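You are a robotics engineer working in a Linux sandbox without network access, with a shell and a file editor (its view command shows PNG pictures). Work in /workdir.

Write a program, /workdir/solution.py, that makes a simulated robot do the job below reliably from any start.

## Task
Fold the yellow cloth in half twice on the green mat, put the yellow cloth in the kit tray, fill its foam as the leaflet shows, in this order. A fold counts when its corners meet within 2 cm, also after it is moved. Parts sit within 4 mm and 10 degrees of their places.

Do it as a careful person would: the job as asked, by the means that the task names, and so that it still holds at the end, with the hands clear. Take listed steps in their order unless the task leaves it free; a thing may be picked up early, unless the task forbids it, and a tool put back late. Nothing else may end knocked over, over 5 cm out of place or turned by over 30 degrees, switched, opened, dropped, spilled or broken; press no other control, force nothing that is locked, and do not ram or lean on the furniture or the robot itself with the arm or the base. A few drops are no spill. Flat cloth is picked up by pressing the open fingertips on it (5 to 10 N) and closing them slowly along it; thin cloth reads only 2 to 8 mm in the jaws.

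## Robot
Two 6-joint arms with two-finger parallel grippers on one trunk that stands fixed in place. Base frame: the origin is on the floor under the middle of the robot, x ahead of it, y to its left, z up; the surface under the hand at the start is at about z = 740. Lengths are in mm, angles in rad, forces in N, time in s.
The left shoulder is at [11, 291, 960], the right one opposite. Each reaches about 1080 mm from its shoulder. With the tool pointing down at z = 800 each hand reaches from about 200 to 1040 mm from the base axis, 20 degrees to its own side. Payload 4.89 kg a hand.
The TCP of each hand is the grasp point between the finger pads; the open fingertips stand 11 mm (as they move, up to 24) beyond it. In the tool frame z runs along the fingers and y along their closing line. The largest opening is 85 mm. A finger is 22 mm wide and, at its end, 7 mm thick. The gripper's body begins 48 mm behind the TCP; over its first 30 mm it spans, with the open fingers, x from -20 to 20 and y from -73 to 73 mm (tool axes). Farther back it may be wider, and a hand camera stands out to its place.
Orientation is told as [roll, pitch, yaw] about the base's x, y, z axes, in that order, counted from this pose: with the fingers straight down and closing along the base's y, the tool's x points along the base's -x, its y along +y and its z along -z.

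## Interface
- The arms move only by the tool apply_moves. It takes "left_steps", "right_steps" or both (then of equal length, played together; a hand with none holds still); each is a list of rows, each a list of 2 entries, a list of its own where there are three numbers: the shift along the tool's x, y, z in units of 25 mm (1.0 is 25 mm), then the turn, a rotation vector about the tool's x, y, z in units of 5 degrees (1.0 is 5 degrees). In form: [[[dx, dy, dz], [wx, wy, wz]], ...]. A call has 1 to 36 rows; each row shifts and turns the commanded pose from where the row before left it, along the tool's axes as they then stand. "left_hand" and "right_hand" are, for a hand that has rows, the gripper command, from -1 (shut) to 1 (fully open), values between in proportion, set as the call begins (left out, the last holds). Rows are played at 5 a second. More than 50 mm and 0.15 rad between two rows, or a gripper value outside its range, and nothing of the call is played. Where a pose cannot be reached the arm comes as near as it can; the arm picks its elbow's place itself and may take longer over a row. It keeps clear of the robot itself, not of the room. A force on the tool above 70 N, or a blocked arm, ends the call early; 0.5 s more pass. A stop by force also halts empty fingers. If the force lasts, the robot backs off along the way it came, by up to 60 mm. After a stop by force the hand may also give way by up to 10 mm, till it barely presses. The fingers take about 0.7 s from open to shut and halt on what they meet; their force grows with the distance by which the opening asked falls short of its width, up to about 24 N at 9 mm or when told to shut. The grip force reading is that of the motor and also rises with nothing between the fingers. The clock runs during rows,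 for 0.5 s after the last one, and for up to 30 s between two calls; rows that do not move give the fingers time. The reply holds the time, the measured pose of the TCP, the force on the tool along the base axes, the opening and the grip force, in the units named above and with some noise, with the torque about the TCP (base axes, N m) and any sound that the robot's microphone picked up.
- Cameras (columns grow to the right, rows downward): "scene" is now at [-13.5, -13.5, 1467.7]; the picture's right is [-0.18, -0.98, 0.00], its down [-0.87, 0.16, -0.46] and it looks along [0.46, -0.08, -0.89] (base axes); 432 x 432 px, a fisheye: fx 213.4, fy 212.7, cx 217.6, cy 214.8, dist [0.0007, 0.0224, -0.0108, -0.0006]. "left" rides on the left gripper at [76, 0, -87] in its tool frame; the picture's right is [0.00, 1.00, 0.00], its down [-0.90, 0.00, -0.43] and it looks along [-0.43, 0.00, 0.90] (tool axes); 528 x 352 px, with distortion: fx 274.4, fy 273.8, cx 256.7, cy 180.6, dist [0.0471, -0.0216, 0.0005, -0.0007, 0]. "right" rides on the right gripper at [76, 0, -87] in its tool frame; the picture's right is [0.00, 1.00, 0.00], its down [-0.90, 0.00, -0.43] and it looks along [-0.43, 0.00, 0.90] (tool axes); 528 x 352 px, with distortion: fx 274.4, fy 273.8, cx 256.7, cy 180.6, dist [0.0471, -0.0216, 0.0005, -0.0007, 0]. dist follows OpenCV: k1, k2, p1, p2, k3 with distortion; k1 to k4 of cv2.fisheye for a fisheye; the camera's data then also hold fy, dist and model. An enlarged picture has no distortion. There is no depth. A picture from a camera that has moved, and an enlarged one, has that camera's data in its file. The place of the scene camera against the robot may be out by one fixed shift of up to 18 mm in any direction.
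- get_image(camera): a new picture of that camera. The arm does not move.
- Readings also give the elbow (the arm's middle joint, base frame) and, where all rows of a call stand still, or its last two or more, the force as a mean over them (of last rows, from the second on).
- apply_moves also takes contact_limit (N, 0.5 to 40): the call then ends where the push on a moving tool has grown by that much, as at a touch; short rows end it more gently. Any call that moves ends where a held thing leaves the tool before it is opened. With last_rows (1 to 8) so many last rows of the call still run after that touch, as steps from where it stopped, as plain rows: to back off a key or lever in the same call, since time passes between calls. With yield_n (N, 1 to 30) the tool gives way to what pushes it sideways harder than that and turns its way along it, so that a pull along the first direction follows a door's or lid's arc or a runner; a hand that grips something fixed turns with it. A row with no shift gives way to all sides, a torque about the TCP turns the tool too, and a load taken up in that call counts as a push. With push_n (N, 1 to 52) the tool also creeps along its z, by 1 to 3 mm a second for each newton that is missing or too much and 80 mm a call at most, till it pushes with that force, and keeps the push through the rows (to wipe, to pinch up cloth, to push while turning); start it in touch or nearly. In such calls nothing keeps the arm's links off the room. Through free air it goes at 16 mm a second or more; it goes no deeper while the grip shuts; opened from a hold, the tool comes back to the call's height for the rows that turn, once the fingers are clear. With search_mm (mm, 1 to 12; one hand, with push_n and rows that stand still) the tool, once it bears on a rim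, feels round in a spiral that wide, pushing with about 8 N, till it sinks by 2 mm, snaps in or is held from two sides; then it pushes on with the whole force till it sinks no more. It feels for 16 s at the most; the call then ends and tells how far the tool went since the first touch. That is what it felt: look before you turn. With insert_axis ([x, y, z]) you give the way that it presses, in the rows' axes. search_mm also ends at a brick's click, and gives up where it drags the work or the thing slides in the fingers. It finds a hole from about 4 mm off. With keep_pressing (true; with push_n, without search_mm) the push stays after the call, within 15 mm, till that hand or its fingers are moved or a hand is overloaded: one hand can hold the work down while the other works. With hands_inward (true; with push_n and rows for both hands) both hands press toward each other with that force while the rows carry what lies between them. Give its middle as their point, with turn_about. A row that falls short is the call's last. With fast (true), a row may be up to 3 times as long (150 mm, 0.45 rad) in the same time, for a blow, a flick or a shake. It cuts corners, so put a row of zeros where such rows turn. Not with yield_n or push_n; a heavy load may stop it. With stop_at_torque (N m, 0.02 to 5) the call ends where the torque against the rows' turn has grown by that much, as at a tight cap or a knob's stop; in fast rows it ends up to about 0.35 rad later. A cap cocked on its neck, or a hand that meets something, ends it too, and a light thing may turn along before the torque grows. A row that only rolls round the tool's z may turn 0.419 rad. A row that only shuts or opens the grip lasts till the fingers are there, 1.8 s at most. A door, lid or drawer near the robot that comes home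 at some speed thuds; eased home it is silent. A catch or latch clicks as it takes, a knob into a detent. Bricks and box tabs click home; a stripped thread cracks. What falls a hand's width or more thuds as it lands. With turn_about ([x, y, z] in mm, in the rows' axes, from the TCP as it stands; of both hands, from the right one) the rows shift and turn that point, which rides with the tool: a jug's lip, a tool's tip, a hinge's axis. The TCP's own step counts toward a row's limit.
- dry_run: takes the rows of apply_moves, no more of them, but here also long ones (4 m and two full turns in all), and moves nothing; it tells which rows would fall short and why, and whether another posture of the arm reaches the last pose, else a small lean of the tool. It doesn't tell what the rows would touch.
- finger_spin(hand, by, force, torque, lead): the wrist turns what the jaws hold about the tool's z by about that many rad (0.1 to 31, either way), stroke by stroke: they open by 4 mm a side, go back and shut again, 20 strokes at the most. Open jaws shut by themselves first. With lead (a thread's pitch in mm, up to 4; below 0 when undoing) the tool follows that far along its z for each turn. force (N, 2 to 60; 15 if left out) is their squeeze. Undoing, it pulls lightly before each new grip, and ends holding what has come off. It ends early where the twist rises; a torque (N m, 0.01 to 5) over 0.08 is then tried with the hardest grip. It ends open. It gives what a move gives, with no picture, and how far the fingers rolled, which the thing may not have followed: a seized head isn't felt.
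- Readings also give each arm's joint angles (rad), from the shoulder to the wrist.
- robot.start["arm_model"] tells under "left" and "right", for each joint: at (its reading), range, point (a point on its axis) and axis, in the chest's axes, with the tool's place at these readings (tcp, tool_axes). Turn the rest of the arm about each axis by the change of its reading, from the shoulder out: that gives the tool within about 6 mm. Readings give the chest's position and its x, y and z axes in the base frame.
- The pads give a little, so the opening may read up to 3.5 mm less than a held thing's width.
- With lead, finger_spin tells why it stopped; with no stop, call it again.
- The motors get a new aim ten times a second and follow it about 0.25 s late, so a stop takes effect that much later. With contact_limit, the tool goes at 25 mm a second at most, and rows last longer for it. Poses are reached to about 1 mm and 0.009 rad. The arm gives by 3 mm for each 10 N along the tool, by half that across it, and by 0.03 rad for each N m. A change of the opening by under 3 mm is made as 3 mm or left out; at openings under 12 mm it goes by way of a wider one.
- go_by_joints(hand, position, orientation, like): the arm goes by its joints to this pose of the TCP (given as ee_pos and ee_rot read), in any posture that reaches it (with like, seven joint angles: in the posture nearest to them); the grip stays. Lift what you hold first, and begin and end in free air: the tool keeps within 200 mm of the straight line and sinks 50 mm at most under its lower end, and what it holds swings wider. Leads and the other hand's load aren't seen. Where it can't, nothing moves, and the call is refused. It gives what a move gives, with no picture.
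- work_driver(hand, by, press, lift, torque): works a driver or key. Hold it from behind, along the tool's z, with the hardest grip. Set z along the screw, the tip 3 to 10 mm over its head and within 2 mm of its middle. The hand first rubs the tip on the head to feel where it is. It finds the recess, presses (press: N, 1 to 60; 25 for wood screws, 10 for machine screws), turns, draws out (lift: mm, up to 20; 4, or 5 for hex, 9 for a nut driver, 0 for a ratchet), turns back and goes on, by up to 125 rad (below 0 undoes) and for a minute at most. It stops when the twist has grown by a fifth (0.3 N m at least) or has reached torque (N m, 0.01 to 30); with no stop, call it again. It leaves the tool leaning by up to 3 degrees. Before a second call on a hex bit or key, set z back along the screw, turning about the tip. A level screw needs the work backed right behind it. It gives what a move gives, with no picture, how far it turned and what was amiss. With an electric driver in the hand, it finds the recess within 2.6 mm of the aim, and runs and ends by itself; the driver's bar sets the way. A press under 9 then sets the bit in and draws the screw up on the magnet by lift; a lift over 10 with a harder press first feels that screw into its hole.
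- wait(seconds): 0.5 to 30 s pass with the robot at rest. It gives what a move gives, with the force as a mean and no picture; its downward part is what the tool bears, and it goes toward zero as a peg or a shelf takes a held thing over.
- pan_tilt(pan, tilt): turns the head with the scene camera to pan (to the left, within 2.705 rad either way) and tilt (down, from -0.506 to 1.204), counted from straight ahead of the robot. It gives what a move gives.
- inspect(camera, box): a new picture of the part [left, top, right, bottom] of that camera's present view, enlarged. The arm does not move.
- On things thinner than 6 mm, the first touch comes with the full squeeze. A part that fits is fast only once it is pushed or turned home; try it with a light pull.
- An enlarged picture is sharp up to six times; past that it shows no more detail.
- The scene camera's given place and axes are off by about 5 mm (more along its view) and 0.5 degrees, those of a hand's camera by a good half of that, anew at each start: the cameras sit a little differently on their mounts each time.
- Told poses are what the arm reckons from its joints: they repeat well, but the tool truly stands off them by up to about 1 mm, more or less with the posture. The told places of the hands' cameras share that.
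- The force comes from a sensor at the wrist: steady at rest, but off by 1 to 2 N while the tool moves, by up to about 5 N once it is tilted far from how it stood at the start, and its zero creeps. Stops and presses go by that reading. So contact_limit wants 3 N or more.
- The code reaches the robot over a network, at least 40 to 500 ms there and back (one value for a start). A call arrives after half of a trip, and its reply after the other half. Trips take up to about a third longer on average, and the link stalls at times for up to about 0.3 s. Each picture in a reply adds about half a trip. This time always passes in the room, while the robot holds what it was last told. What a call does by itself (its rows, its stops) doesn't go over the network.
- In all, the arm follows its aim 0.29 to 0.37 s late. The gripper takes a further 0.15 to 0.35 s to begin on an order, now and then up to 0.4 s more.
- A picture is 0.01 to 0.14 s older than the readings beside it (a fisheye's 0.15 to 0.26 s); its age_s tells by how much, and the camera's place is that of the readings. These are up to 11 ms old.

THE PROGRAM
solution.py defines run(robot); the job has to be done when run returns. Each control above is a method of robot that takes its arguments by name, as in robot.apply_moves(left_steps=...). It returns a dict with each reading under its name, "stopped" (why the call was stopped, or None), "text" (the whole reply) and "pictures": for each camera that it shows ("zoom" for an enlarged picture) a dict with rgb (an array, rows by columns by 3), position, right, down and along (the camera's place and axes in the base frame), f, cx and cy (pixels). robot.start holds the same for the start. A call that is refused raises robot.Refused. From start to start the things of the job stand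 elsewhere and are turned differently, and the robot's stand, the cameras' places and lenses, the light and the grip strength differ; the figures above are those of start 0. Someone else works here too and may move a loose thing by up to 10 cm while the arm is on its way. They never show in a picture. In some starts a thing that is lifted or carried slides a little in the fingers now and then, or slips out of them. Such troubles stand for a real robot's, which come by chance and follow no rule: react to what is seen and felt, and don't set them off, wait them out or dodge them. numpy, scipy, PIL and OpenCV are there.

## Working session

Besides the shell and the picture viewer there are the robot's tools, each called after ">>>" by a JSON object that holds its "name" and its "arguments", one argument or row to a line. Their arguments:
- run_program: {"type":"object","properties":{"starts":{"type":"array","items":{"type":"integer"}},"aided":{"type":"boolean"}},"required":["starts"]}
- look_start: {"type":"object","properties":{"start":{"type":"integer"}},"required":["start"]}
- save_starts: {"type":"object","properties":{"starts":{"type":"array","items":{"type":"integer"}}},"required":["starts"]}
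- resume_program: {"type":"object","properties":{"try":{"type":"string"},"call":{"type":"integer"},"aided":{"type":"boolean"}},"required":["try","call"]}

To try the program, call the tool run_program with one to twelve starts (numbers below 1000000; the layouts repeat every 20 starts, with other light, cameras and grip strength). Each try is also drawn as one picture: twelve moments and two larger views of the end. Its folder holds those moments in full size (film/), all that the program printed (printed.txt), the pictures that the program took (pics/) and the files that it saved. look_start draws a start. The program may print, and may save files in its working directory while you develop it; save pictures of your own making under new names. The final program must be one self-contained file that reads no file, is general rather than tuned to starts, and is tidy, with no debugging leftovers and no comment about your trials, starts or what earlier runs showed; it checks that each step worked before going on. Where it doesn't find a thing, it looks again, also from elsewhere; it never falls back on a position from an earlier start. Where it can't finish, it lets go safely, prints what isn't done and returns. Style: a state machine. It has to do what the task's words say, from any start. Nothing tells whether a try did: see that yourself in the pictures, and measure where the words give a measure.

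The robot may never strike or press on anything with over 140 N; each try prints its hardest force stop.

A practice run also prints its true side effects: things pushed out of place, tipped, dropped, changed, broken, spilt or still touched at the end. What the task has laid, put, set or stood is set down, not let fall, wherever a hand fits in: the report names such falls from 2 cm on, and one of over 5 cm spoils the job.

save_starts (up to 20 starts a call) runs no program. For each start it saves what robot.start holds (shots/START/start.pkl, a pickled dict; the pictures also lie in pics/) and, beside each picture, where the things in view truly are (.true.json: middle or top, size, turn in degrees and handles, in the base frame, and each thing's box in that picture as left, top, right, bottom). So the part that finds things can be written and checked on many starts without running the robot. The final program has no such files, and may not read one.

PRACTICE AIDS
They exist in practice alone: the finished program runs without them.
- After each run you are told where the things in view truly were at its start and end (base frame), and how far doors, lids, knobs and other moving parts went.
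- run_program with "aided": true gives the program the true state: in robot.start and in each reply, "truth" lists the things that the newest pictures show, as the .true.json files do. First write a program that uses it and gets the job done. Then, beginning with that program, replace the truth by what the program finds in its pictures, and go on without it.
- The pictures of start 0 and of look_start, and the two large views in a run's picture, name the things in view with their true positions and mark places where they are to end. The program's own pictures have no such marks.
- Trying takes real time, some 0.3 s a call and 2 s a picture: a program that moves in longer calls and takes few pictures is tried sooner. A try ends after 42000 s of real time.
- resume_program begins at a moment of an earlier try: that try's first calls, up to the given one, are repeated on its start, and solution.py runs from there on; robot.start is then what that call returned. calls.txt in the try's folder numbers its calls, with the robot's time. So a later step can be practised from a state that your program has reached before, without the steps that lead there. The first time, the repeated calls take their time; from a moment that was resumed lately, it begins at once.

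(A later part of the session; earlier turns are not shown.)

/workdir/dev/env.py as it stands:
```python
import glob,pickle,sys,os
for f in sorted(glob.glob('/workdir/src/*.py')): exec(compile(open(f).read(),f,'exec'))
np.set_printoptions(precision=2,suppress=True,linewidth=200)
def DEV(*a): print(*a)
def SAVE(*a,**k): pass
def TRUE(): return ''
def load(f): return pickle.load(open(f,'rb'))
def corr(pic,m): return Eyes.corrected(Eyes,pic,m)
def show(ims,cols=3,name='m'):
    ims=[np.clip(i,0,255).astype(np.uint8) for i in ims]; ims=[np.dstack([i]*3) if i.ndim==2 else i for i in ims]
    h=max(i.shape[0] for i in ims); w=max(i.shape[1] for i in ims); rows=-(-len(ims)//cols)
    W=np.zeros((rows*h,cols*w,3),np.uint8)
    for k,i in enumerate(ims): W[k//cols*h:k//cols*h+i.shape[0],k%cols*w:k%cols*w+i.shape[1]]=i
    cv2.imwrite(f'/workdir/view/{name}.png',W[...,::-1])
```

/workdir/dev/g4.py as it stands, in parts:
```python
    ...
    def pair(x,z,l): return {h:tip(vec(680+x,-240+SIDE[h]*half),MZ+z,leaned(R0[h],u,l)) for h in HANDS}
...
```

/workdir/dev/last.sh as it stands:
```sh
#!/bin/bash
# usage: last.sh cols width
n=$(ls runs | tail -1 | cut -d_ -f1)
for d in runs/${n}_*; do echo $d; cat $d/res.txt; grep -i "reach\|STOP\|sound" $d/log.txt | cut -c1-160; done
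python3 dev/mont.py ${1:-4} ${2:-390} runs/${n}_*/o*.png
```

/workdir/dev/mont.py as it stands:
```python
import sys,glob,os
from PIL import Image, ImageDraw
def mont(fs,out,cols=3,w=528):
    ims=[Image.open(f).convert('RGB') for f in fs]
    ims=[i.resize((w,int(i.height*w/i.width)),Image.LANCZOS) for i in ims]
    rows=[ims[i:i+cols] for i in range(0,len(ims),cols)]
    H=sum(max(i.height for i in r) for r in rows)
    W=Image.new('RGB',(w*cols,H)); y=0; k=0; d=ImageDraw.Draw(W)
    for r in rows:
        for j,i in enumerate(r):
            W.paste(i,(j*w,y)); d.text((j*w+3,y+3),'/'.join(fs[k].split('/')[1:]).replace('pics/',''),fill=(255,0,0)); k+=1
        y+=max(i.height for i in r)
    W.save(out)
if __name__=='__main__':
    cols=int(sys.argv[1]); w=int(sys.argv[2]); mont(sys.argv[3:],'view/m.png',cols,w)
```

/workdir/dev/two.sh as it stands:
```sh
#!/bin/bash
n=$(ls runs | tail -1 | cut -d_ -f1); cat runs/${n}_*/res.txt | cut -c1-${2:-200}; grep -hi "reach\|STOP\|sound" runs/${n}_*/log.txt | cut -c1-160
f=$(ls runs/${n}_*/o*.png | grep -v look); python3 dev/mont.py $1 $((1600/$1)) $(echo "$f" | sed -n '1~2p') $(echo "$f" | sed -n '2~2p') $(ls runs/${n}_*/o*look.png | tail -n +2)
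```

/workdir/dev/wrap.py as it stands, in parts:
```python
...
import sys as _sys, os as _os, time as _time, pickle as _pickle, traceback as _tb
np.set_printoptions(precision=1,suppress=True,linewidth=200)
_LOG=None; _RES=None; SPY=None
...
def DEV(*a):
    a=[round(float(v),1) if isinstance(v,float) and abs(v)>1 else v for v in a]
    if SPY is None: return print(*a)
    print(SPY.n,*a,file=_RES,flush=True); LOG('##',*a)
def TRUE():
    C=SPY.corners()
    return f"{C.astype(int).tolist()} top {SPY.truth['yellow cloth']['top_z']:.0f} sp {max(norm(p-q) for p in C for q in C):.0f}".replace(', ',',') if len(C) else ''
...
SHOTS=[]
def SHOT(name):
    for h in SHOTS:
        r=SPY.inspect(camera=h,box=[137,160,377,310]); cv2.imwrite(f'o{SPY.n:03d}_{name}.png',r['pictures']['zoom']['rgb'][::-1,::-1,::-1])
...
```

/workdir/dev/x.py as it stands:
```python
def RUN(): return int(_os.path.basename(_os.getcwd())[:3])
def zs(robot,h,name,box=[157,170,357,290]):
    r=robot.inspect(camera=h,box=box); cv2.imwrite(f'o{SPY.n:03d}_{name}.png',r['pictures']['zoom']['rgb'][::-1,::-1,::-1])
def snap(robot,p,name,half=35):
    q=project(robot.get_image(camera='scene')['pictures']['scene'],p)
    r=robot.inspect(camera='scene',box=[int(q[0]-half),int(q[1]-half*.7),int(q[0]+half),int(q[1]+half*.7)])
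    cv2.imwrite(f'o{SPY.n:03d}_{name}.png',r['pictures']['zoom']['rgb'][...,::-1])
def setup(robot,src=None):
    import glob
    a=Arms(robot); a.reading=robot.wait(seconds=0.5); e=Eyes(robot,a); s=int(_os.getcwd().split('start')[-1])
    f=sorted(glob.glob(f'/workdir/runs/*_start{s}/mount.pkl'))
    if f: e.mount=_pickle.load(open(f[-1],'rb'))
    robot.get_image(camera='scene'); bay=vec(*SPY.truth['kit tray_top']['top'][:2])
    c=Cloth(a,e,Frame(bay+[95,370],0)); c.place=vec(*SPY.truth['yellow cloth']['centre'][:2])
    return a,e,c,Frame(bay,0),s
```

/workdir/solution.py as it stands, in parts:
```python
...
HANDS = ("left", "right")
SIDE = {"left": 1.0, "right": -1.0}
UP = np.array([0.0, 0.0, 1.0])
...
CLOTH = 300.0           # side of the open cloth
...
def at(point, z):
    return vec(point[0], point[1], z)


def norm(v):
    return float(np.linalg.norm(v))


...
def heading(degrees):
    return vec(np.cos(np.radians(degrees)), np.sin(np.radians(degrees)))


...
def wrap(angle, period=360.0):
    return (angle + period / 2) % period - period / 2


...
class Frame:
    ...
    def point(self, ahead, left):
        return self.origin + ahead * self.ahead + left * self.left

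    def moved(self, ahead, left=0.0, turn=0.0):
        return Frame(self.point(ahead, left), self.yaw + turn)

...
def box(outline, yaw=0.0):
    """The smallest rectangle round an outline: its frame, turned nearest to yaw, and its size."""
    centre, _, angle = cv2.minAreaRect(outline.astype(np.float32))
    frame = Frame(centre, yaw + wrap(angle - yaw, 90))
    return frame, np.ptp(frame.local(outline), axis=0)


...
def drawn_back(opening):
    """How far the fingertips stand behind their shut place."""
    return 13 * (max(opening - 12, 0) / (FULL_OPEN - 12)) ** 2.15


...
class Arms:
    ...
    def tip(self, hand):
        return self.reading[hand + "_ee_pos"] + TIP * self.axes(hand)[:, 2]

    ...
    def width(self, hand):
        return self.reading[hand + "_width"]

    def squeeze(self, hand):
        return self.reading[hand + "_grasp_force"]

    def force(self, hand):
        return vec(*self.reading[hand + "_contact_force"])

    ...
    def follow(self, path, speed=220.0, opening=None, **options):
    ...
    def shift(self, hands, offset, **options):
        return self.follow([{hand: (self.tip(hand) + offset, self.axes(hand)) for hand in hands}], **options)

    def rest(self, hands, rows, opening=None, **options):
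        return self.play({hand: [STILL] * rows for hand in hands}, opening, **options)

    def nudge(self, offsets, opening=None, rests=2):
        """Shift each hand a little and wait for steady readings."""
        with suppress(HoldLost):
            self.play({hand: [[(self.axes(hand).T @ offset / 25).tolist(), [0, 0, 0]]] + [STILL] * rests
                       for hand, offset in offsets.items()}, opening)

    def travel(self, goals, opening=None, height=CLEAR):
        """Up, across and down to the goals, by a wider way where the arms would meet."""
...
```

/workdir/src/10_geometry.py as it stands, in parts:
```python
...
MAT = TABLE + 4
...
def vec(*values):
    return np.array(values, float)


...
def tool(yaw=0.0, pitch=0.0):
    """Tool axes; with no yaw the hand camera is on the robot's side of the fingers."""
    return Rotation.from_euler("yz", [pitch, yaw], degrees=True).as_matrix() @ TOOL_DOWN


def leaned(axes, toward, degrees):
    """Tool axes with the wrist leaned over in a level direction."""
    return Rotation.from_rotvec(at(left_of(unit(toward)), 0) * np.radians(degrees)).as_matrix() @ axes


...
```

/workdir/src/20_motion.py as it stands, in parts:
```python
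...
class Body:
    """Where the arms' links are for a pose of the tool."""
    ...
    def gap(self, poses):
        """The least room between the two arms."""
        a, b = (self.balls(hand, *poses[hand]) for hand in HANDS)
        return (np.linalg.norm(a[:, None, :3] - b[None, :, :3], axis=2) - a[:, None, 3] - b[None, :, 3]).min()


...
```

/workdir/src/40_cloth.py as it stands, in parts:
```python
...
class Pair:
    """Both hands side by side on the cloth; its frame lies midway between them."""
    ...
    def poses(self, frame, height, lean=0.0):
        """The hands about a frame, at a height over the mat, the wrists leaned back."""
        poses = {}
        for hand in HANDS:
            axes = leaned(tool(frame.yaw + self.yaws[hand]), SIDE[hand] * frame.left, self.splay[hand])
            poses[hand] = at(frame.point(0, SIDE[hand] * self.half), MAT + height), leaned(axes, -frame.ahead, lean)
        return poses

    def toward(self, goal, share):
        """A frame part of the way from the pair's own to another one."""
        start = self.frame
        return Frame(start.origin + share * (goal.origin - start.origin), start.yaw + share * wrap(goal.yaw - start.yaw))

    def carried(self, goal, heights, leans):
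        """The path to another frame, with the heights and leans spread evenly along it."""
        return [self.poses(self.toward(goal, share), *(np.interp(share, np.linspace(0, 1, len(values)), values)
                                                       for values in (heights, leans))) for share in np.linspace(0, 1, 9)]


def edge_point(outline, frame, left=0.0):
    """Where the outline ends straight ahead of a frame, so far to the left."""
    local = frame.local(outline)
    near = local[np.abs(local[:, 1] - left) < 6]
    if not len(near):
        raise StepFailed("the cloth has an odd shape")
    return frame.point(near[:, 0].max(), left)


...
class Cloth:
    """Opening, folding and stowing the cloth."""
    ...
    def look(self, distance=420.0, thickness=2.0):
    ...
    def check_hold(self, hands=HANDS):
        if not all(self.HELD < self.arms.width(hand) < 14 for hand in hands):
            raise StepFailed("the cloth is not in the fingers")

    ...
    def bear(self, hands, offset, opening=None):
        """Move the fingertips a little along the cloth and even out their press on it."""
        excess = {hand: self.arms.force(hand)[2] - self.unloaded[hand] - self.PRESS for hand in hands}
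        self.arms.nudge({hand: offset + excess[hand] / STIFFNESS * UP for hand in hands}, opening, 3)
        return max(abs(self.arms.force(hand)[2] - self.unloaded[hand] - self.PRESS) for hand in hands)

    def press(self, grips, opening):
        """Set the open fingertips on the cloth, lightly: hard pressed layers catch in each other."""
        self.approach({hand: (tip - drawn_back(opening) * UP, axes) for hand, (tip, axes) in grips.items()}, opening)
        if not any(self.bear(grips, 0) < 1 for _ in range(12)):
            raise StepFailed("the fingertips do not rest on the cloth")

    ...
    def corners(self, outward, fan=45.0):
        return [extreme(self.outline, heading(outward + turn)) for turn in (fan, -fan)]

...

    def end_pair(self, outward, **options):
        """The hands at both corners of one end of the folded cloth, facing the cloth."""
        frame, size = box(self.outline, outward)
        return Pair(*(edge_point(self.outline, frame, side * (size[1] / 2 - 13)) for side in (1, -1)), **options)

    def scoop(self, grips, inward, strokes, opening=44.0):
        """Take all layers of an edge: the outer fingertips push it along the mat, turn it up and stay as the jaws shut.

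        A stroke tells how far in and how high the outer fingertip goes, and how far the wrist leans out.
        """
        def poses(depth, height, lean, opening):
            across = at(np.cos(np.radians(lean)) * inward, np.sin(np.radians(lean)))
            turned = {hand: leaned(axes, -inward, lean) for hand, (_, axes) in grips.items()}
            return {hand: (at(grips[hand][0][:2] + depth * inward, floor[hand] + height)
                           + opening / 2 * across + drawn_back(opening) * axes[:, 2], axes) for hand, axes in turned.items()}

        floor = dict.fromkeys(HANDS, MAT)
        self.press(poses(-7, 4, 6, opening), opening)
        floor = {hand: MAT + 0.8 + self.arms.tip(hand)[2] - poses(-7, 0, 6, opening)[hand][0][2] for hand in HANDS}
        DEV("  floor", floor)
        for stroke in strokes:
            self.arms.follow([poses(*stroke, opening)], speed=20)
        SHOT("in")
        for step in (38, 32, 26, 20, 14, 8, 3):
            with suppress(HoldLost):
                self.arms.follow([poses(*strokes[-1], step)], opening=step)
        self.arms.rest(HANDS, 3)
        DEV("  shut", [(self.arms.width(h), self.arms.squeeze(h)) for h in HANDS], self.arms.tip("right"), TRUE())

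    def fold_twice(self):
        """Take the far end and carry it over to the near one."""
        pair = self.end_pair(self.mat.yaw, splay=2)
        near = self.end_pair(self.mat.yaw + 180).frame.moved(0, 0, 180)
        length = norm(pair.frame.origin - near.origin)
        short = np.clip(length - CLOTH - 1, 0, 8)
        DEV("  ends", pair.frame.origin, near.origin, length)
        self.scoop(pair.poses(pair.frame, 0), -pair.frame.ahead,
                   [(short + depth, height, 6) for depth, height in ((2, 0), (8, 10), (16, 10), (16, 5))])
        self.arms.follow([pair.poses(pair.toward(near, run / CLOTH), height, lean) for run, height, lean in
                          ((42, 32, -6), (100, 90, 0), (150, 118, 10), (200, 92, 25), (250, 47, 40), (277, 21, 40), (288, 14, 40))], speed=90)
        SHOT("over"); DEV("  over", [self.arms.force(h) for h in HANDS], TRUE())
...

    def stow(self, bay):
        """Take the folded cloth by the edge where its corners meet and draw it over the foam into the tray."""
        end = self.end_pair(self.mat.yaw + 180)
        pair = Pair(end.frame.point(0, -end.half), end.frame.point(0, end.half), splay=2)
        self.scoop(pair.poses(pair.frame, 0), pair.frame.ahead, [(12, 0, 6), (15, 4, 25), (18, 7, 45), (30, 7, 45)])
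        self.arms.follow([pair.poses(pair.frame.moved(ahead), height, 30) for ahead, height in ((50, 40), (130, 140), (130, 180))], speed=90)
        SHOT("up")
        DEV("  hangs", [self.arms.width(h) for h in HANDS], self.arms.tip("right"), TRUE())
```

View /workdir/view/m.png

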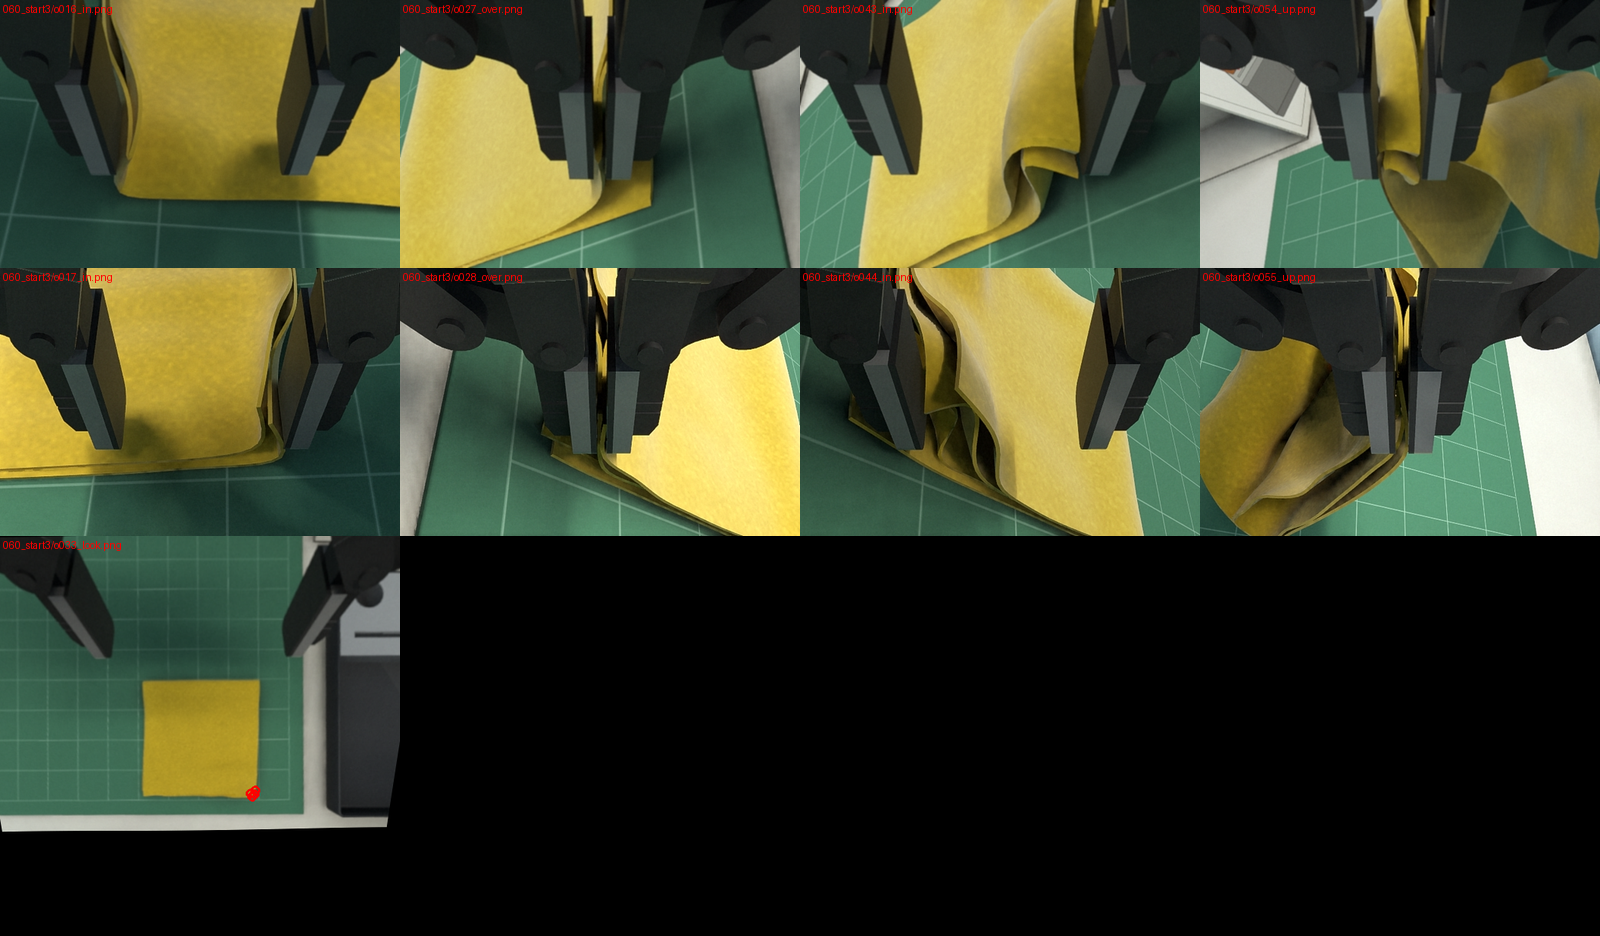

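```bash
cd /workdir
grep -n "get_image" runs/060_start3/calls.txt | tail -4
python3 - <<'EOF'
s=open('src/40_cloth.py').read()
i=s.index("        self.scoop(pair.poses(pair.frame, 0), pair.frame.ahead")
s=s[:i]+'''        self.scoop(pair.poses(pair.frame, 0), pair.frame.ahead, [(16, 0, 6), (22, 10, 15), (31, 11, 30), (31, 7, 30)])
        self.arms.follow([pair.poses(pair.frame.moved(ahead), height, 30) for ahead, height in ((50, 40), (130, 140), (130, 180))], speed=90)
        SHOT("up")
        DEV("  hangs", [self.arms.width(h) for h in HANDS], self.arms.tip("right"), TRUE())
'''
open('src/40_cloth.py','w').write(s)
EOF
cat > dev/k6.py <<'EOF'
def run(robot):
    a,e,c,bay,s=setup(robot); SHOTS[:]=HANDS
    c.look(300,6); c.stow(bay)
EOF
cat src/*.py dev/x.py dev/k6.py dev/wrap.py > solution.py
```

```text
135:135 305.0 s get_image
137:137 306.6 s get_image
140:140 309.3 s get_image
168:168 360.9 s get_image
```

>>> {"name": "resume_program", "arguments": {
  "try": "060_start3",
  "call": 168,
  "aided": true
}}

```text
start 3: the program ran to its end; ended at 405 s after 28 calls; force stops 0; side effects: microfibre is still touched; picture: runs/061_start3/film.png
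truly, at the start (base frame, mm): yellow cloth middle [759.0, 264.0, 759.0], its own corners [[721.0, 332.0, 761.0], [681.0, 264.0, 745.0], [849.0, 171.0, 746.0], [891.0, 317.0, 745.0]], 32% lying open; green mat top [725.0, 180.0, 744.0], turned 90.0 degrees; kit tray top [630.0, -190.0, 744.0], turned -90.0 degrees; blue spray bottle middle [647.0, -431.0, 789.0], turned -131.0 degrees; red primer bottle middle [664.0, -379.0, 774.0], turned -6.0 degrees; green wax tube middle [808.0, -374.0, 780.0], turned 58.0 degrees; pocket squeegee middle [559.0, -345.0, 789.0], turned -90.0 degrees; felt block middle [470.0, -422.0, 770.0], turned -134.0 degrees; kit tray middle [680.0, -190.0, 755.0], turned -90.0 degrees
truly, at the end (base frame, mm): yellow cloth middle [686.0, 82.0, 870.0], its own corners [[637.0, 137.0, 818.0], [671.0, 16.0, 934.0], [676.0, 12.0, 927.0], [670.0, 7.0, 941.0]], 11% lying open; green mat top [725.0, 180.0, 744.0], turned 90.0 degrees; kit tray top [630.0, -190.0, 744.0], turned -90.0 degrees; blue spray bottle middle [647.0, -431.0, 789.0], turned -131.0 degrees; red primer bottle middle [664.0, -379.0, 774.0], turned -6.0 degrees; green wax tube middle [808.0, -374.0, 780.0], turned 58.0 degrees; pocket squeegee middle [559.0, -345.0, 789.0], turned -90.0 degrees; felt block middle [470.0, -422.0, 770.0], turned -134.0 degrees; kit tray middle [680.0, -190.0, 755.0], turned -90.0 degrees; cleaning kit leaflet middle [984.0, -285.0, 873.0], turned -90.0 degrees
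```

```bash
cd /workdir && dev/last.sh 5 320
```

```text
runs/061_start3
5 look 22878 [155. 153.] -0.434051513671875 [[558,6,745],[554,12,745],[550,10,751],[553,7,751]] top 763 sp 11
11   floor {'left': np.float64(745.6394700669615), 'right': np.float64(745.5495884465548)}
25   shut [(10.8, 38.2), (4.3, 9.3)] [580.1  13.8 753.6] [[558,11,747],[573,18,764],[578,15,756],[572,9,770]] top 770 sp 27
28   hangs [10.8, 4.1] [677.5  11.7 924.1] [[632,138,821],[671,16,934],[676,12,927],[669,7,941]] top 941 sp 181
```

View /workdir/view/m.png

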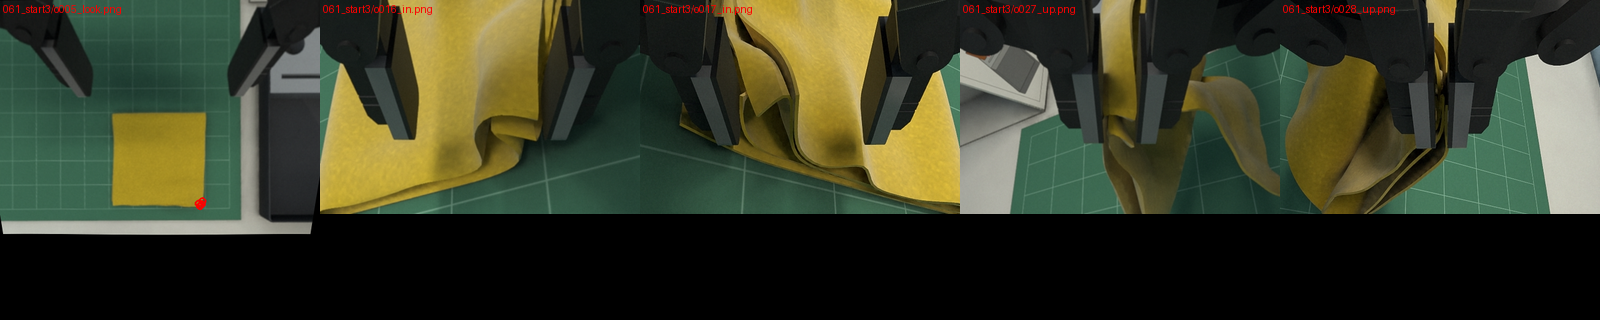

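```bash
cd /workdir
python3 - <<'EOF'
s=open('src/40_cloth.py').read()
i=s.index("    def stow(self, bay):")
s=s[:i]+'''    def stow(self, bay):
        """Take the folded cloth by its second fold and draw it over the foam into the tray."""
        pair = self.end_pair(self.mat.yaw, splay=8, yaws=(-90, -90))
        self.scoop(pair.poses(pair.frame, 0), -pair.frame.ahead, [(2, 0, 6), (10, 8, 15), (18, 9, 25), (19, 6, 25)])
        lift = pair.poses(pair.frame.moved(-45), 50, -15)
        pair.frame = pair.frame.moved(-90)
        self.arms.follow([lift, *pair.carried(bay.moved(150), (195,), (0, 30))], speed=120)
        self.arms.rest(HANDS, 3)
        SHOT("up")
        DEV("  hangs", [self.arms.width(h) for h in HANDS], self.arms.tip("right"), TRUE())
        self.arms.follow([pair.poses(bay.moved(ahead), height, 30) for ahead, height in
                          ((145, 165), (110, 145), (65, 105), (0, 50), (-35, 22), (-50, 9), (-63, 8))], speed=70)
        DEV("  laid", [self.arms.force(h) for h in HANDS], TRUE())
        self.arms.nudge(dict.fromkeys(HANDS, 3 * UP), 16, 3)
        self.arms.shift(HANDS, at(-25 * bay.ahead, 50), speed=60)
        self.place, self.trail = bay.origin, bay.ahead
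        self.look(300, 8)
'''
open('src/40_cloth.py','w').write(s)
EOF
cat src/*.py dev/x.py dev/k6.py dev/wrap.py > solution.py
```

```text
(no output)
```

>>> {"name": "resume_program", "arguments": {
  "try": "060_start3",
  "call": 168,
  "aided": true
}}

```text
start 3: the program ran to its end; ended at 422 s after 34 calls; force stops 0; side effects: none; picture: runs/062_start3/film.png
truly, at the start (base frame, mm): yellow cloth middle [759.0, 264.0, 759.0], its own corners [[721.0, 332.0, 761.0], [681.0, 264.0, 745.0], [849.0, 171.0, 746.0], [891.0, 317.0, 745.0]], 32% lying open; green mat top [725.0, 180.0, 744.0], turned 90.0 degrees; kit tray top [630.0, -190.0, 744.0], turned -90.0 degrees; blue spray bottle middle [647.0, -431.0, 789.0], turned -131.0 degrees; red primer bottle middle [664.0, -379.0, 774.0], turned -6.0 degrees; green wax tube middle [808.0, -374.0, 780.0], turned 58.0 degrees; pocket squeegee middle [559.0, -345.0, 789.0], turned -90.0 degrees; felt block middle [470.0, -422.0, 770.0], turned -134.0 degrees; kit tray middle [680.0, -190.0, 755.0], turned -90.0 degrees
truly, at the end (base frame, mm): yellow cloth middle [627.0, -193.0, 748.0], its own corners [[707.0, -267.0, 748.0], [702.0, -269.0, 747.0], [699.0, -248.0, 745.0], [676.0, -263.0, 746.0]], 28% lying open; green mat top [725.0, 180.0, 744.0], turned 90.0 degrees; kit tray top [630.0, -190.0, 744.0], turned -90.0 degrees; blue spray bottle middle [647.0, -431.0, 789.0], turned -131.0 degrees; red primer bottle middle [664.0, -379.0, 774.0], turned -6.0 degrees; green wax tube middle [808.0, -374.0, 780.0], turned 58.0 degrees; pocket squeegee middle [559.0, -345.0, 789.0], turned -90.0 degrees; felt block middle [470.0, -422.0, 770.0], turned -134.0 degrees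; kit tray middle [680.0, -190.0, 755.0], turned -90.0 degrees; cleaning kit leaflet middle [984.0, -285.0, 873.0], turned -90.0 degrees
```

```bash
cd /workdir && dev/last.sh 6 266
```

```text
runs/062_start3
5 look 22879 [155. 153.] -0.44760894775390625 [[558,6,745],[554,12,745],[550,10,751],[553,7,751]] top 763 sp 11
10   floor {'left': np.float64(746.743313652016), 'right': np.float64(746.5500693550046)}
24   shut [(4.8, 8.9), (4.3, 9.2)] [682.   11.9 753.4] [[557,6,745],[554,14,745],[553,14,749],[569,1,748]] top 773 sp 21
28   hangs [4.3, 4.1] [ 779.3 -254.4  937.3] [[799,-264,799],[799,-258,803],[775,-245,801],[778,-261,821]] top 953 sp 31
29   laid [array([ 1.2,  1.1, -0.3]), array([0.5, 0.5, 3.6])] [[707,-267,748],[702,-269,747],[699,-248,745],[676,-263,745]] top 769 sp 31
34 look 24374 [167. 153.] -0.66619873046875 [[707,-267,748],[702,-269,747],[699,-248,745],[676,-263,746]] top 761 sp 31
```

View /workdir/view/m.png

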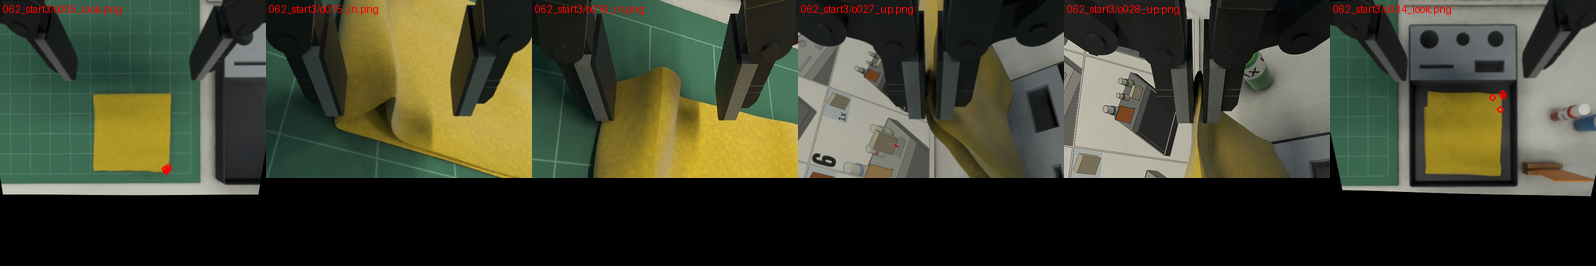

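```bash
cd /workdir
cat > /tmp/t.py <<'EOF'
exec(open('/workdir/dev/env.py').read())
for s in range(20):
    d=load(f'data/look{s}.pkl'); T={}
    for t in list(d['truth'])+list(d['truth2']): T[t['name']+('_top' if 'top' in t else '')]=t
    tray=np.array(T['kit tray']['centre'][:2])
    print(s,tray.astype(int),*[f"{k[:3]}{(np.array(t['centre'][:2])-tray).astype(int).tolist()}" for k,t in T.items() if k.split()[0] in('blue','red','felt') or 'wax' in k])
b=Body(load('shots/0/start.pkl'))
for x in (500,600):
  for ll,ls in((0,0),(15,0),(15,10),(25,15),(0,20)):
    o=[]
    for yaw in(-90,90):
      for rs in(0,10):
        L=(vec(x+28,45,MAT+42),leaned(leaned(tool(-90),vec(0,1),ls),vec(1,0),ll))
        R=(vec(x+36,10,MAT+22),leaned(leaned(tool(yaw),vec(0,-1),rs),vec(-1,0),45))
        o.append(round(b.gap({'left':L,'right':R})))
    print(x,ll,ls,o)
EOF
python3 /tmp/t.py
```

```text
0 [ 730 -190] blu[61, -145] red[138, -176] gre[-249, -22] fel[-22, -248]
1 [ 680 -190] blu[-22, -216] red[101, -259] gre[147, -161] fel[-202, -106]
2 [ 680 -190] blu[-55, -156] red[90, -195] gre[-237, -49] fel[-3, -282]
3 [ 680 -190] blu[-33, -241] red[-16, -189] gre[128, -184] fel[-210, -232]
4 [ 630 -190] blu[103, -237] red[129, -168] gre[-68, -154] fel[29, -157]
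5 [ 630 -190] blu[51, -220] red[-13, -165] gre[135, -181] fel[-52, -270]
6 [ 730 -290] blu[76, -180] red[144, -178] gre[-8, -183] fel[132, -240]
7 [ 730 -240] blu[-60, -259] red[94, -187] gre[-226, -202] fel[26, -193]
8 [ 680 -240] blu[18, -199] red[94, -217] gre[24, -290] fel[-47, -162]
9 [ 630 -190] blu[-25, -168] red[-280, -95] gre[44, -159] fel[33, -261]
10 [ 680 -240] blu[82, -276] red[111, -171] gre[-11, -223] fel[172, -169]
11 [ 680 -190] blu[73, -202] red[55, -135] gre[-188, -32] fel[-179, -271]
12 [ 630 -190] blu[-293, -91] red[-172, -246] gre[20, -237] fel[65, -189]
13 [ 680 -190] blu[-226, -133] red[114, -147] gre[-58, -197] fel[23, -291]
14 [ 630 -290] blu[-25, -142] red[-38, -240] gre[-245, -62] fel[71, -180]
15 [ 680 -290] blu[-68, -235] red[-30, -169] gre[15, -257] fel[-286, -115]
16 [ 680 -190] blu[130, -147] red[93, -213] gre[-58, -185] fel[24, -165]
17 [ 630 -240] blu[127, -223] red[91, -168] gre[13, -157] fel[-16, -273]
18 [ 680 -240] blu[93, -227] red[-25, -164] gre[-71, -291] fel[91, -147]
19 [ 680 -190] blu[4, -254] red[-65, -158] gre[112, -239] fel[60, -172]
500 0 0 [-13, -18, -13, 4]
500 15 0 [-9, 5, -9, 5]
500 15 10 [4, 5, 4, 19]
500 25 15 [13, 21, 13, 24]
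500 0 20 [-25, -19, 10, 20]
600 0 0 [-13, -18, -13, 4]
600 15 0 [-9, 5, -9, 5]
600 15 10 [4, 5, 4, 19]
600 25 15 [13, 21, 13, 24]
600 0 20 [-25, -19, 10, 20]
```

```bash
cd /workdir
cat > /tmp/t.py <<'EOF'
exec(open('/workdir/dev/env.py').read())
b=Body(load('shots/0/start.pkl'))
for lat in (47,60):
  for ll,ls in((0,10),(10,10),(10,15),(15,15),(0,25)):
    o=[]
    for yaw in(-90,90):
      for rs in(10,15):
        x=560
        L=(vec(x+36,87,MAT+40),leaned(leaned(tool(-90),vec(0,1),ls),vec(1,0),ll))
        R=(vec(x+36,87-lat,MAT+22),leaned(leaned(tool(yaw),vec(0,-1),rs),vec(-1,0),45))
        o.append(round(b.gap({'left':L,'right':R})))
    print(lat,ll,ls,o)
EOF
python3 /tmp/t.py
```

```text
47 0 10 [-12, -6, 27, 30]
47 10 10 [5, 10, 30, 33]
47 10 15 [6, 12, 32, 36]
47 15 15 [14, 20, 34, 37]
47 0 25 [-3, 7, 35, 38]
60 0 10 [-7, 1, 38, 41]
60 10 10 [9, 15, 40, 44]
60 10 15 [11, 19, 43, 46]
60 15 15 [19, 26, 45, 48]
60 0 25 [6, 16, 46, 50]
```

```bash
cd /workdir && python3 - <<'EOF'
s=open('src/40_cloth.py').read()
i=s.index("    def end_pair(self")
s=s[:i]+'''    def end_pair(self, outward, **options):
        """The hands at both corners of the folded cloth's far (0) or near (180) end."""
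        frame, size = box(self.outline, self.mat.yaw + outward)
        ends = [edge_point(self.outline, frame, side * (size[1] / 2 - 13)) for side in (1, -1)]
        return Pair(*sorted(ends, key=lambda end: -end[1]), **options)

    def shut_on(self, spades):
        """Shut the jaws while the outer fingers stay where they are."""
        for opening in (38, 32, 26, 20, 14, 8, 3):
            with suppress(HoldLost):
                self.arms.follow([{hand: spade._replace(opening=opening).pose(hand) for hand, spade in spades.items()}],
                                 opening=opening)
        self.arms.rest(spades, 3)
        DEV("  shut", [(self.arms.width(h), self.arms.squeeze(h)) for h in spades], self.arms.tip("right"), TRUE())

    def turn_up(self, edges, late):
        """Take all layers of an edge: the outer fingertips meet it on the mat and turn it up like a page."""
        spades = {hand: Spade(edge.moved(-7), 0.0, 6.0, 2.0, 44.0) for hand, edge in edges.items()}
        self.press({hand: spade.moved(0, 4).pose(hand) for hand, spade in spades.items()}, 44.0)
        spades = {hand: spade.moved(late, self.arms.tip(hand)[2] - spade.pose(hand)[0][2]) for hand, spade in spades.items()}
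        for inward, up in ((9, 0.8), (6, 10), (8, 0), (0, -5)):
            spades = {hand: spade.moved(inward, up) for hand, spade in spades.items()}
            self.arms.follow([{hand: spade.pose(hand) for hand, spade in spades.items()}], speed=20)
        SHOT("in")
        self.shut_on(spades)

    def fold_twice(self):
        """Take the far end and carry it over to the near one."""
        pair, near = self.end_pair(0, splay=2), self.end_pair(180).frame
        length = norm(pair.frame.origin - near.origin)
        DEV("  ends", pair.frame.origin, near.origin, length)
        self.turn_up({hand: pair.frame.moved(0, SIDE[hand] * pair.half, 180) for hand in HANDS}, np.clip(length - CLOTH - 1, 0, 8))
        self.arms.follow([pair.poses(pair.toward(near, run / CLOTH), height, lean) for run, height, lean in
                          ((42, 32, -6), (100, 90, 0), (150, 118, 10), (200, 92, 25), (250, 47, 40), (274, 21, 40), (282, 14, 40))], speed=90)
        SHOT("over"); DEV("  over", [self.arms.force(h) for h in HANDS], TRUE())
        self.arms.nudge(dict.fromkeys(HANDS, 2 * UP), 13, 3)
        self.arms.shift(HANDS, at(-35 * near.ahead, 10), speed=40)
        self.place, self.trail = near.point(CLOTH / 4, 0), near.ahead
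        self.look(300, 6)

    def stow(self, bay):
        """Take the folded cloth by the edge where its corners meet and lay it in the tray.

        The left hand lifts the end of that edge where the layers are joined; there the right hand gets a finger
        under all of them, and runs it along to the loose corners.
        """
        pair = self.end_pair(180, splay=(14, -10))
        joined, loose = (pair.frame.moved(0, SIDE[hand] * pair.half) for hand in HANDS)
        self.turn_up({"left": joined}, 4)
        lifter = Spade(joined.moved(36, -5), 40.0, 0.0, 14.0, 3.0)
        spade = Spade(joined.moved(22, -52), 8.0, 45.0, 8.0, 44.0)
        self.arms.follow([{"left": lifter.pose("left")}], speed=60)
        self.arms.travel({"right": spade.moved(-45, 12).pose("right")}, spade.opening, MAT + 110)
        self.arms.follow([{"right": spade.moved(inward, 0).pose("right")} for inward in (-30, 0)], speed=50)
        SHOT("under"); DEV("  under", TRUE())
        lifter, spade = Spade(joined.moved(20), 16.0, 30.0, 14.0, 3.0), Spade(loose.moved(22, 2), 9.0, 45.0, -10.0, 44.0)
        self.arms.follow([{"left": lifter.pose("left"), "right": spade.pose("right")}], speed=30)
        SHOT("traced"); DEV("  traced", TRUE())
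        self.shut_on({"right": spade})
        self.arms.follow([pair.poses(pair.frame.moved(ahead), height, 25) for ahead, height in ((50, 45), (130, 140))], speed=90)
        pair.frame = pair.frame.moved(130)
        self.arms.follow(pair.carried(bay.moved(85), (190,), (25,)), speed=120)
        self.arms.rest(HANDS, 3)
        SHOT("up")
        DEV("  hangs", [self.arms.width(h) for h in HANDS], self.arms.tip("right"), TRUE())
        self.arms.follow([pair.poses(bay.moved(ahead), height, lean) for ahead, height, lean in
                          ((80, 135, 25), (50, 115, 25), (10, 80, 15), (-30, 38, 8), (-50, 12, 5))], speed=70)
        DEV("  laid", [self.arms.force(h) for h in HANDS], TRUE())
        self.arms.nudge(dict.fromkeys(HANDS, UP), 18, 3)
        self.arms.follow([pair.poses(bay.moved(ahead), height, 5) for ahead, height in ((-62, 18), (-66, 50))], speed=40)
        self.place, self.trail = bay.origin, bay.ahead
        self.look(300, 8)
'''
s=s.replace('''def edge_point(''','''class Spade(namedtuple("Spade", "edge height lean splay opening")):
    """A hand at an edge of the cloth, told by its outer fingertip; the frame faces the cloth and the wrist leans away."""

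    def moved(self, inward, up):
        return self._replace(edge=self.edge.moved(inward), height=self.height + up)

    def pose(self, hand):
        aside = wrap(self.edge.yaw, 180) + 90 * SIDE[hand]
        axes = leaned(leaned(tool(aside - 180), heading(aside), self.splay), -self.edge.ahead, self.lean)
        across = axes[:, 1] * np.sign(axes[:2, 1] @ self.edge.ahead)
        return at(self.edge.origin, MAT + self.height) + self.opening / 2 * across + drawn_back(self.opening) * axes[:, 2], axes


def edge_point(''',1)
open('src/40_cloth.py','w').write(s)
EOF
cat src/*.py dev/x.py dev/k6.py dev/wrap.py > solution.py
```

```text
(no output)
```

>>> {"name": "resume_program", "arguments": {
  "try": "060_start3",
  "call": 168,
  "aided": true
}}

```text
start 3: the program ran to its end; ended at 448 s after 51 calls; force stops 0; side effects: none; picture: runs/063_start3/film.png
truly, at the start (base frame, mm): yellow cloth middle [759.0, 264.0, 759.0], its own corners [[721.0, 332.0, 761.0], [681.0, 264.0, 745.0], [849.0, 171.0, 746.0], [891.0, 317.0, 745.0]], 32% lying open; green mat top [725.0, 180.0, 744.0], turned 90.0 degrees; kit tray top [630.0, -190.0, 744.0], turned -90.0 degrees; blue spray bottle middle [647.0, -431.0, 789.0], turned -131.0 degrees; red primer bottle middle [664.0, -379.0, 774.0], turned -6.0 degrees; green wax tube middle [808.0, -374.0, 780.0], turned 58.0 degrees; pocket squeegee middle [559.0, -345.0, 789.0], turned -90.0 degrees; felt block middle [470.0, -422.0, 770.0], turned -134.0 degrees; kit tray middle [680.0, -190.0, 755.0], turned -90.0 degrees
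truly, at the end (base frame, mm): yellow cloth middle [643.0, -184.0, 752.0], its own corners [[601.0, -195.0, 745.0], [593.0, -210.0, 745.0], [573.0, -253.0, 745.0], [554.0, -258.0, 758.0]], 30% lying open; green mat top [725.0, 180.0, 744.0], turned 90.0 degrees; kit tray top [630.0, -190.0, 744.0], turned -90.0 degrees; blue spray bottle middle [647.0, -431.0, 789.0], turned -131.0 degrees; red primer bottle middle [664.0, -379.0, 774.0], turned -6.0 degrees; green wax tube middle [808.0, -374.0, 780.0], turned 58.0 degrees; pocket squeegee middle [559.0, -345.0, 789.0], turned -90.0 degrees; felt block middle [470.0, -422.0, 770.0], turned -134.0 degrees; kit tray middle [680.0, -190.0, 755.0], turned -90.0 degrees; cleaning kit leaflet middle [984.0, -285.0, 873.0], turned -90.0 degrees
```

```bash
cd /workdir && dev/two.sh 4
```

```text
5 look 22879 [155. 153.] -0.44760894775390625 [[558,6,745],[554,12,745],[550,10,751],[553,7,751]] top 763 sp 11
24   shut [(6.0, 16.6)] [ 519.9 -290.1  970.3] [[557,7,747],[552,16,745],[536,16,745],[536,12,746]] top 774 sp 23
29   under [[557,7,747],[552,19,745],[575,59,759],[569,54,763]] top 808 sp 56
32   traced [[557,6,746],[573,-7,746],[584,17,753],[573,13,768]] top 786 sp 30
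40   shut [(3.1, 16.4)] [570.9  15.3 754.5] [[557,6,745],[565,-6,745],[578,17,747],[561,14,766]] top 780 sp 29
45   hangs [5.5, 3.1] [ 715.5 -254.1  933.5] [[629,-192,747],[628,-211,745],[719,-253,923],[710,-256,947]] top 956 sp 225
46   laid [array([ 0.8, -0.3,  0.3]), array([ 0.2, -0.1,  0.7])] [[601,-195,745],[593,-210,745],[580,-253,747],[579,-256,771]] top 782 sp 70
51 look 26866 [193. 182.] -5.2 [[601,-195,745],[593,-210,745],[573,-253,745],[554,-258,758]] top 782 sp 80
     STOP stopped in row 1 (left hand): the held thing left the tool; the commanded pose is now the measured one
```

View /workdir/view/m.png

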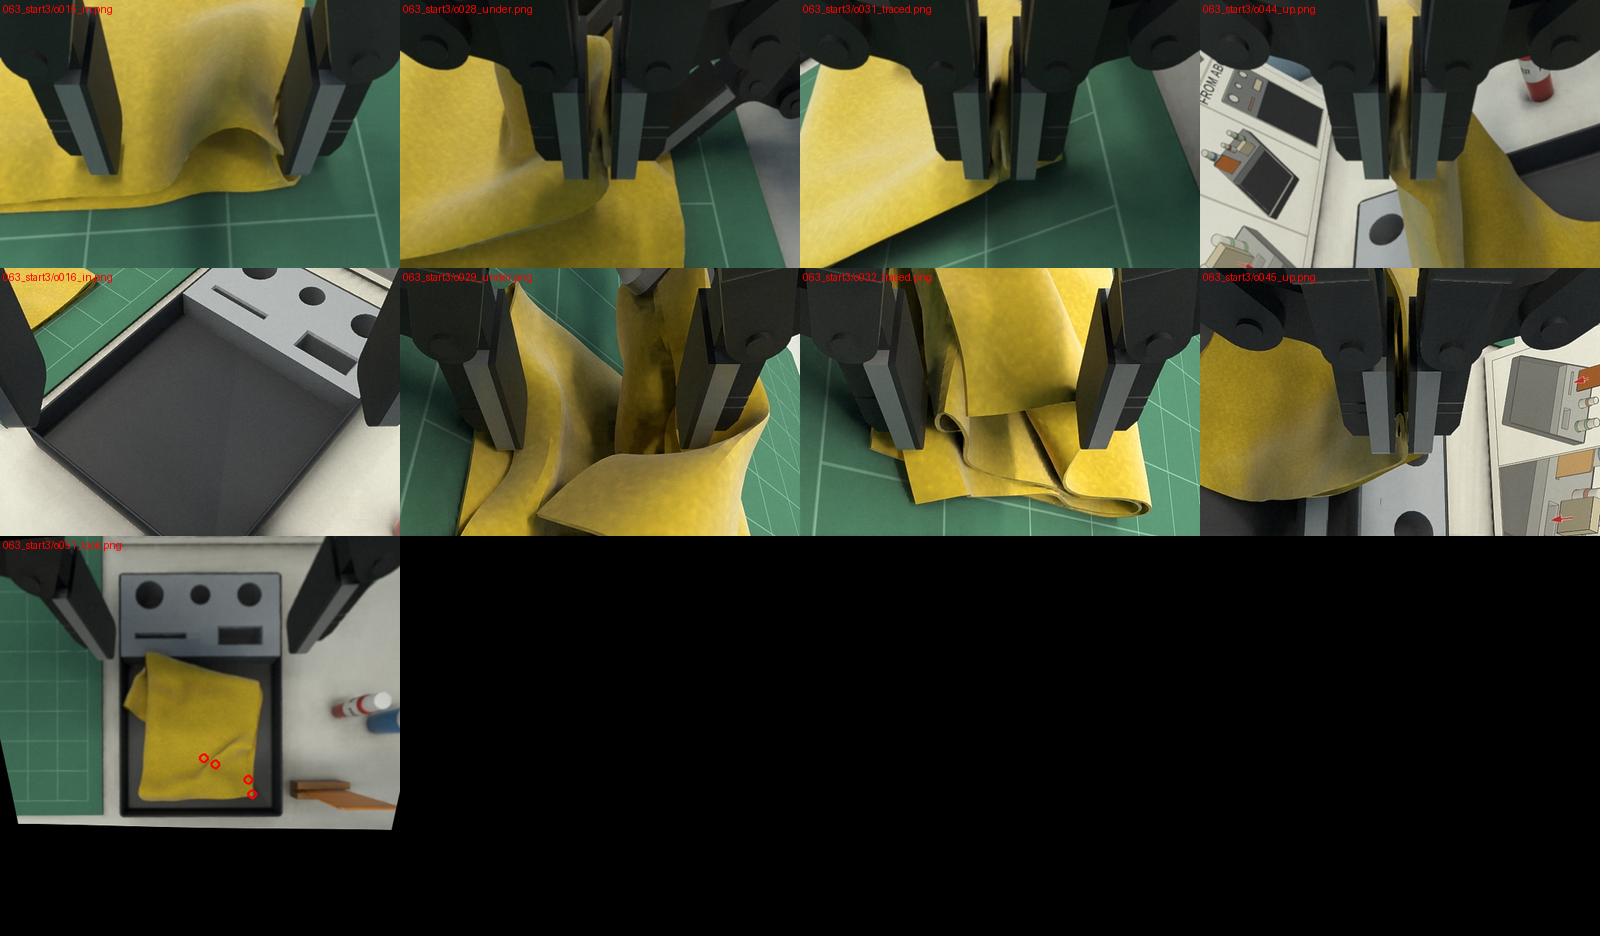

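```bash
cd /workdir
python3 - <<'EOF'
s=open('src/40_cloth.py').read()
i=s.index("    def stow(self, bay):")
s=s[:i]+'''    def gather(self, pair, bite):
        """Take all layers at the far edge: the inner fingertips pin them while the outer ones push the edge up to them."""
        opening = bite + 6
        self.press(pair.poses(pair.frame.moved(opening / 2 - bite), 7, -3), opening)
        DEV("  pinned", [self.arms.tip(h)[2] - MAT for h in HANDS], [self.arms.reading[h + "_moment"] for h in HANDS]); SHOT("pinned")
        hands = list(HANDS)
        while hands and opening > 5:
            opening -= 4
            self.bear(hands, at(-2 * pair.frame.ahead, drawn_back(opening + 4) - drawn_back(opening)), opening)
            hands = [hand for hand in hands if opening > 16 or self.arms.squeeze(hand) < self.SQUEEZE]
            DEV("  ", opening, [(round(self.arms.tip(h)[2] - MAT, 1), self.arms.width(h), self.arms.squeeze(h), self.arms.force(h)[2]) for h in HANDS])
            if 19 < opening < 24: SHOT("half")
        DEV("  shut", TRUE())
        self.check_hold()

    def stow(self, bay):
        """Take the folded cloth by its second fold and draw it over the foam into the tray."""
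        pair = self.end_pair(0, splay=8, yaws=(-90, -90))
        self.gather(pair, 35)
        lift = pair.poses(pair.frame.moved(-55), 45, -3)
        pair.frame = pair.frame.moved(-110)
        self.arms.follow([lift, *pair.carried(bay.moved(145), (130, 170, 170), (0, 30))], speed=120)
        self.arms.rest(HANDS, 3)
        SHOT("up")
        DEV("  hangs", [self.arms.width(h) for h in HANDS], self.arms.tip("right"), TRUE())
        self.arms.follow([pair.poses(bay.moved(ahead), height, lean) for ahead, height, lean in
                          ((140, 140, 30), (105, 120, 30), (60, 85, 25), (5, 45, 15), (-25, 20, 8), (-38, 9, 5), (-48, 8, 5))], speed=70)
        DEV("  laid", [self.arms.force(h) for h in HANDS], TRUE())
        self.arms.nudge(dict.fromkeys(HANDS, 3 * UP), 24, 3)
        SHOT("open")
        self.arms.follow([pair.poses(bay.moved(ahead), height, 5) for ahead, height in ((-66, 20), (-72, 50))], speed=40)
        self.place, self.trail = bay.origin, bay.ahead
        self.look(300, 8)
'''
open('src/40_cloth.py','w').write(s)
s=open('dev/wrap.py').read()
s=s.replace("np.set_printoptions(precision=1,suppress=True,linewidth=200)","np.set_printoptions(precision=1,suppress=True,linewidth=200,legacy='1.25')")
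open('dev/wrap.py','w').write(s)
EOF
cat src/*.py dev/x.py dev/k6.py dev/wrap.py > solution.py
```

```text
(no output)
```

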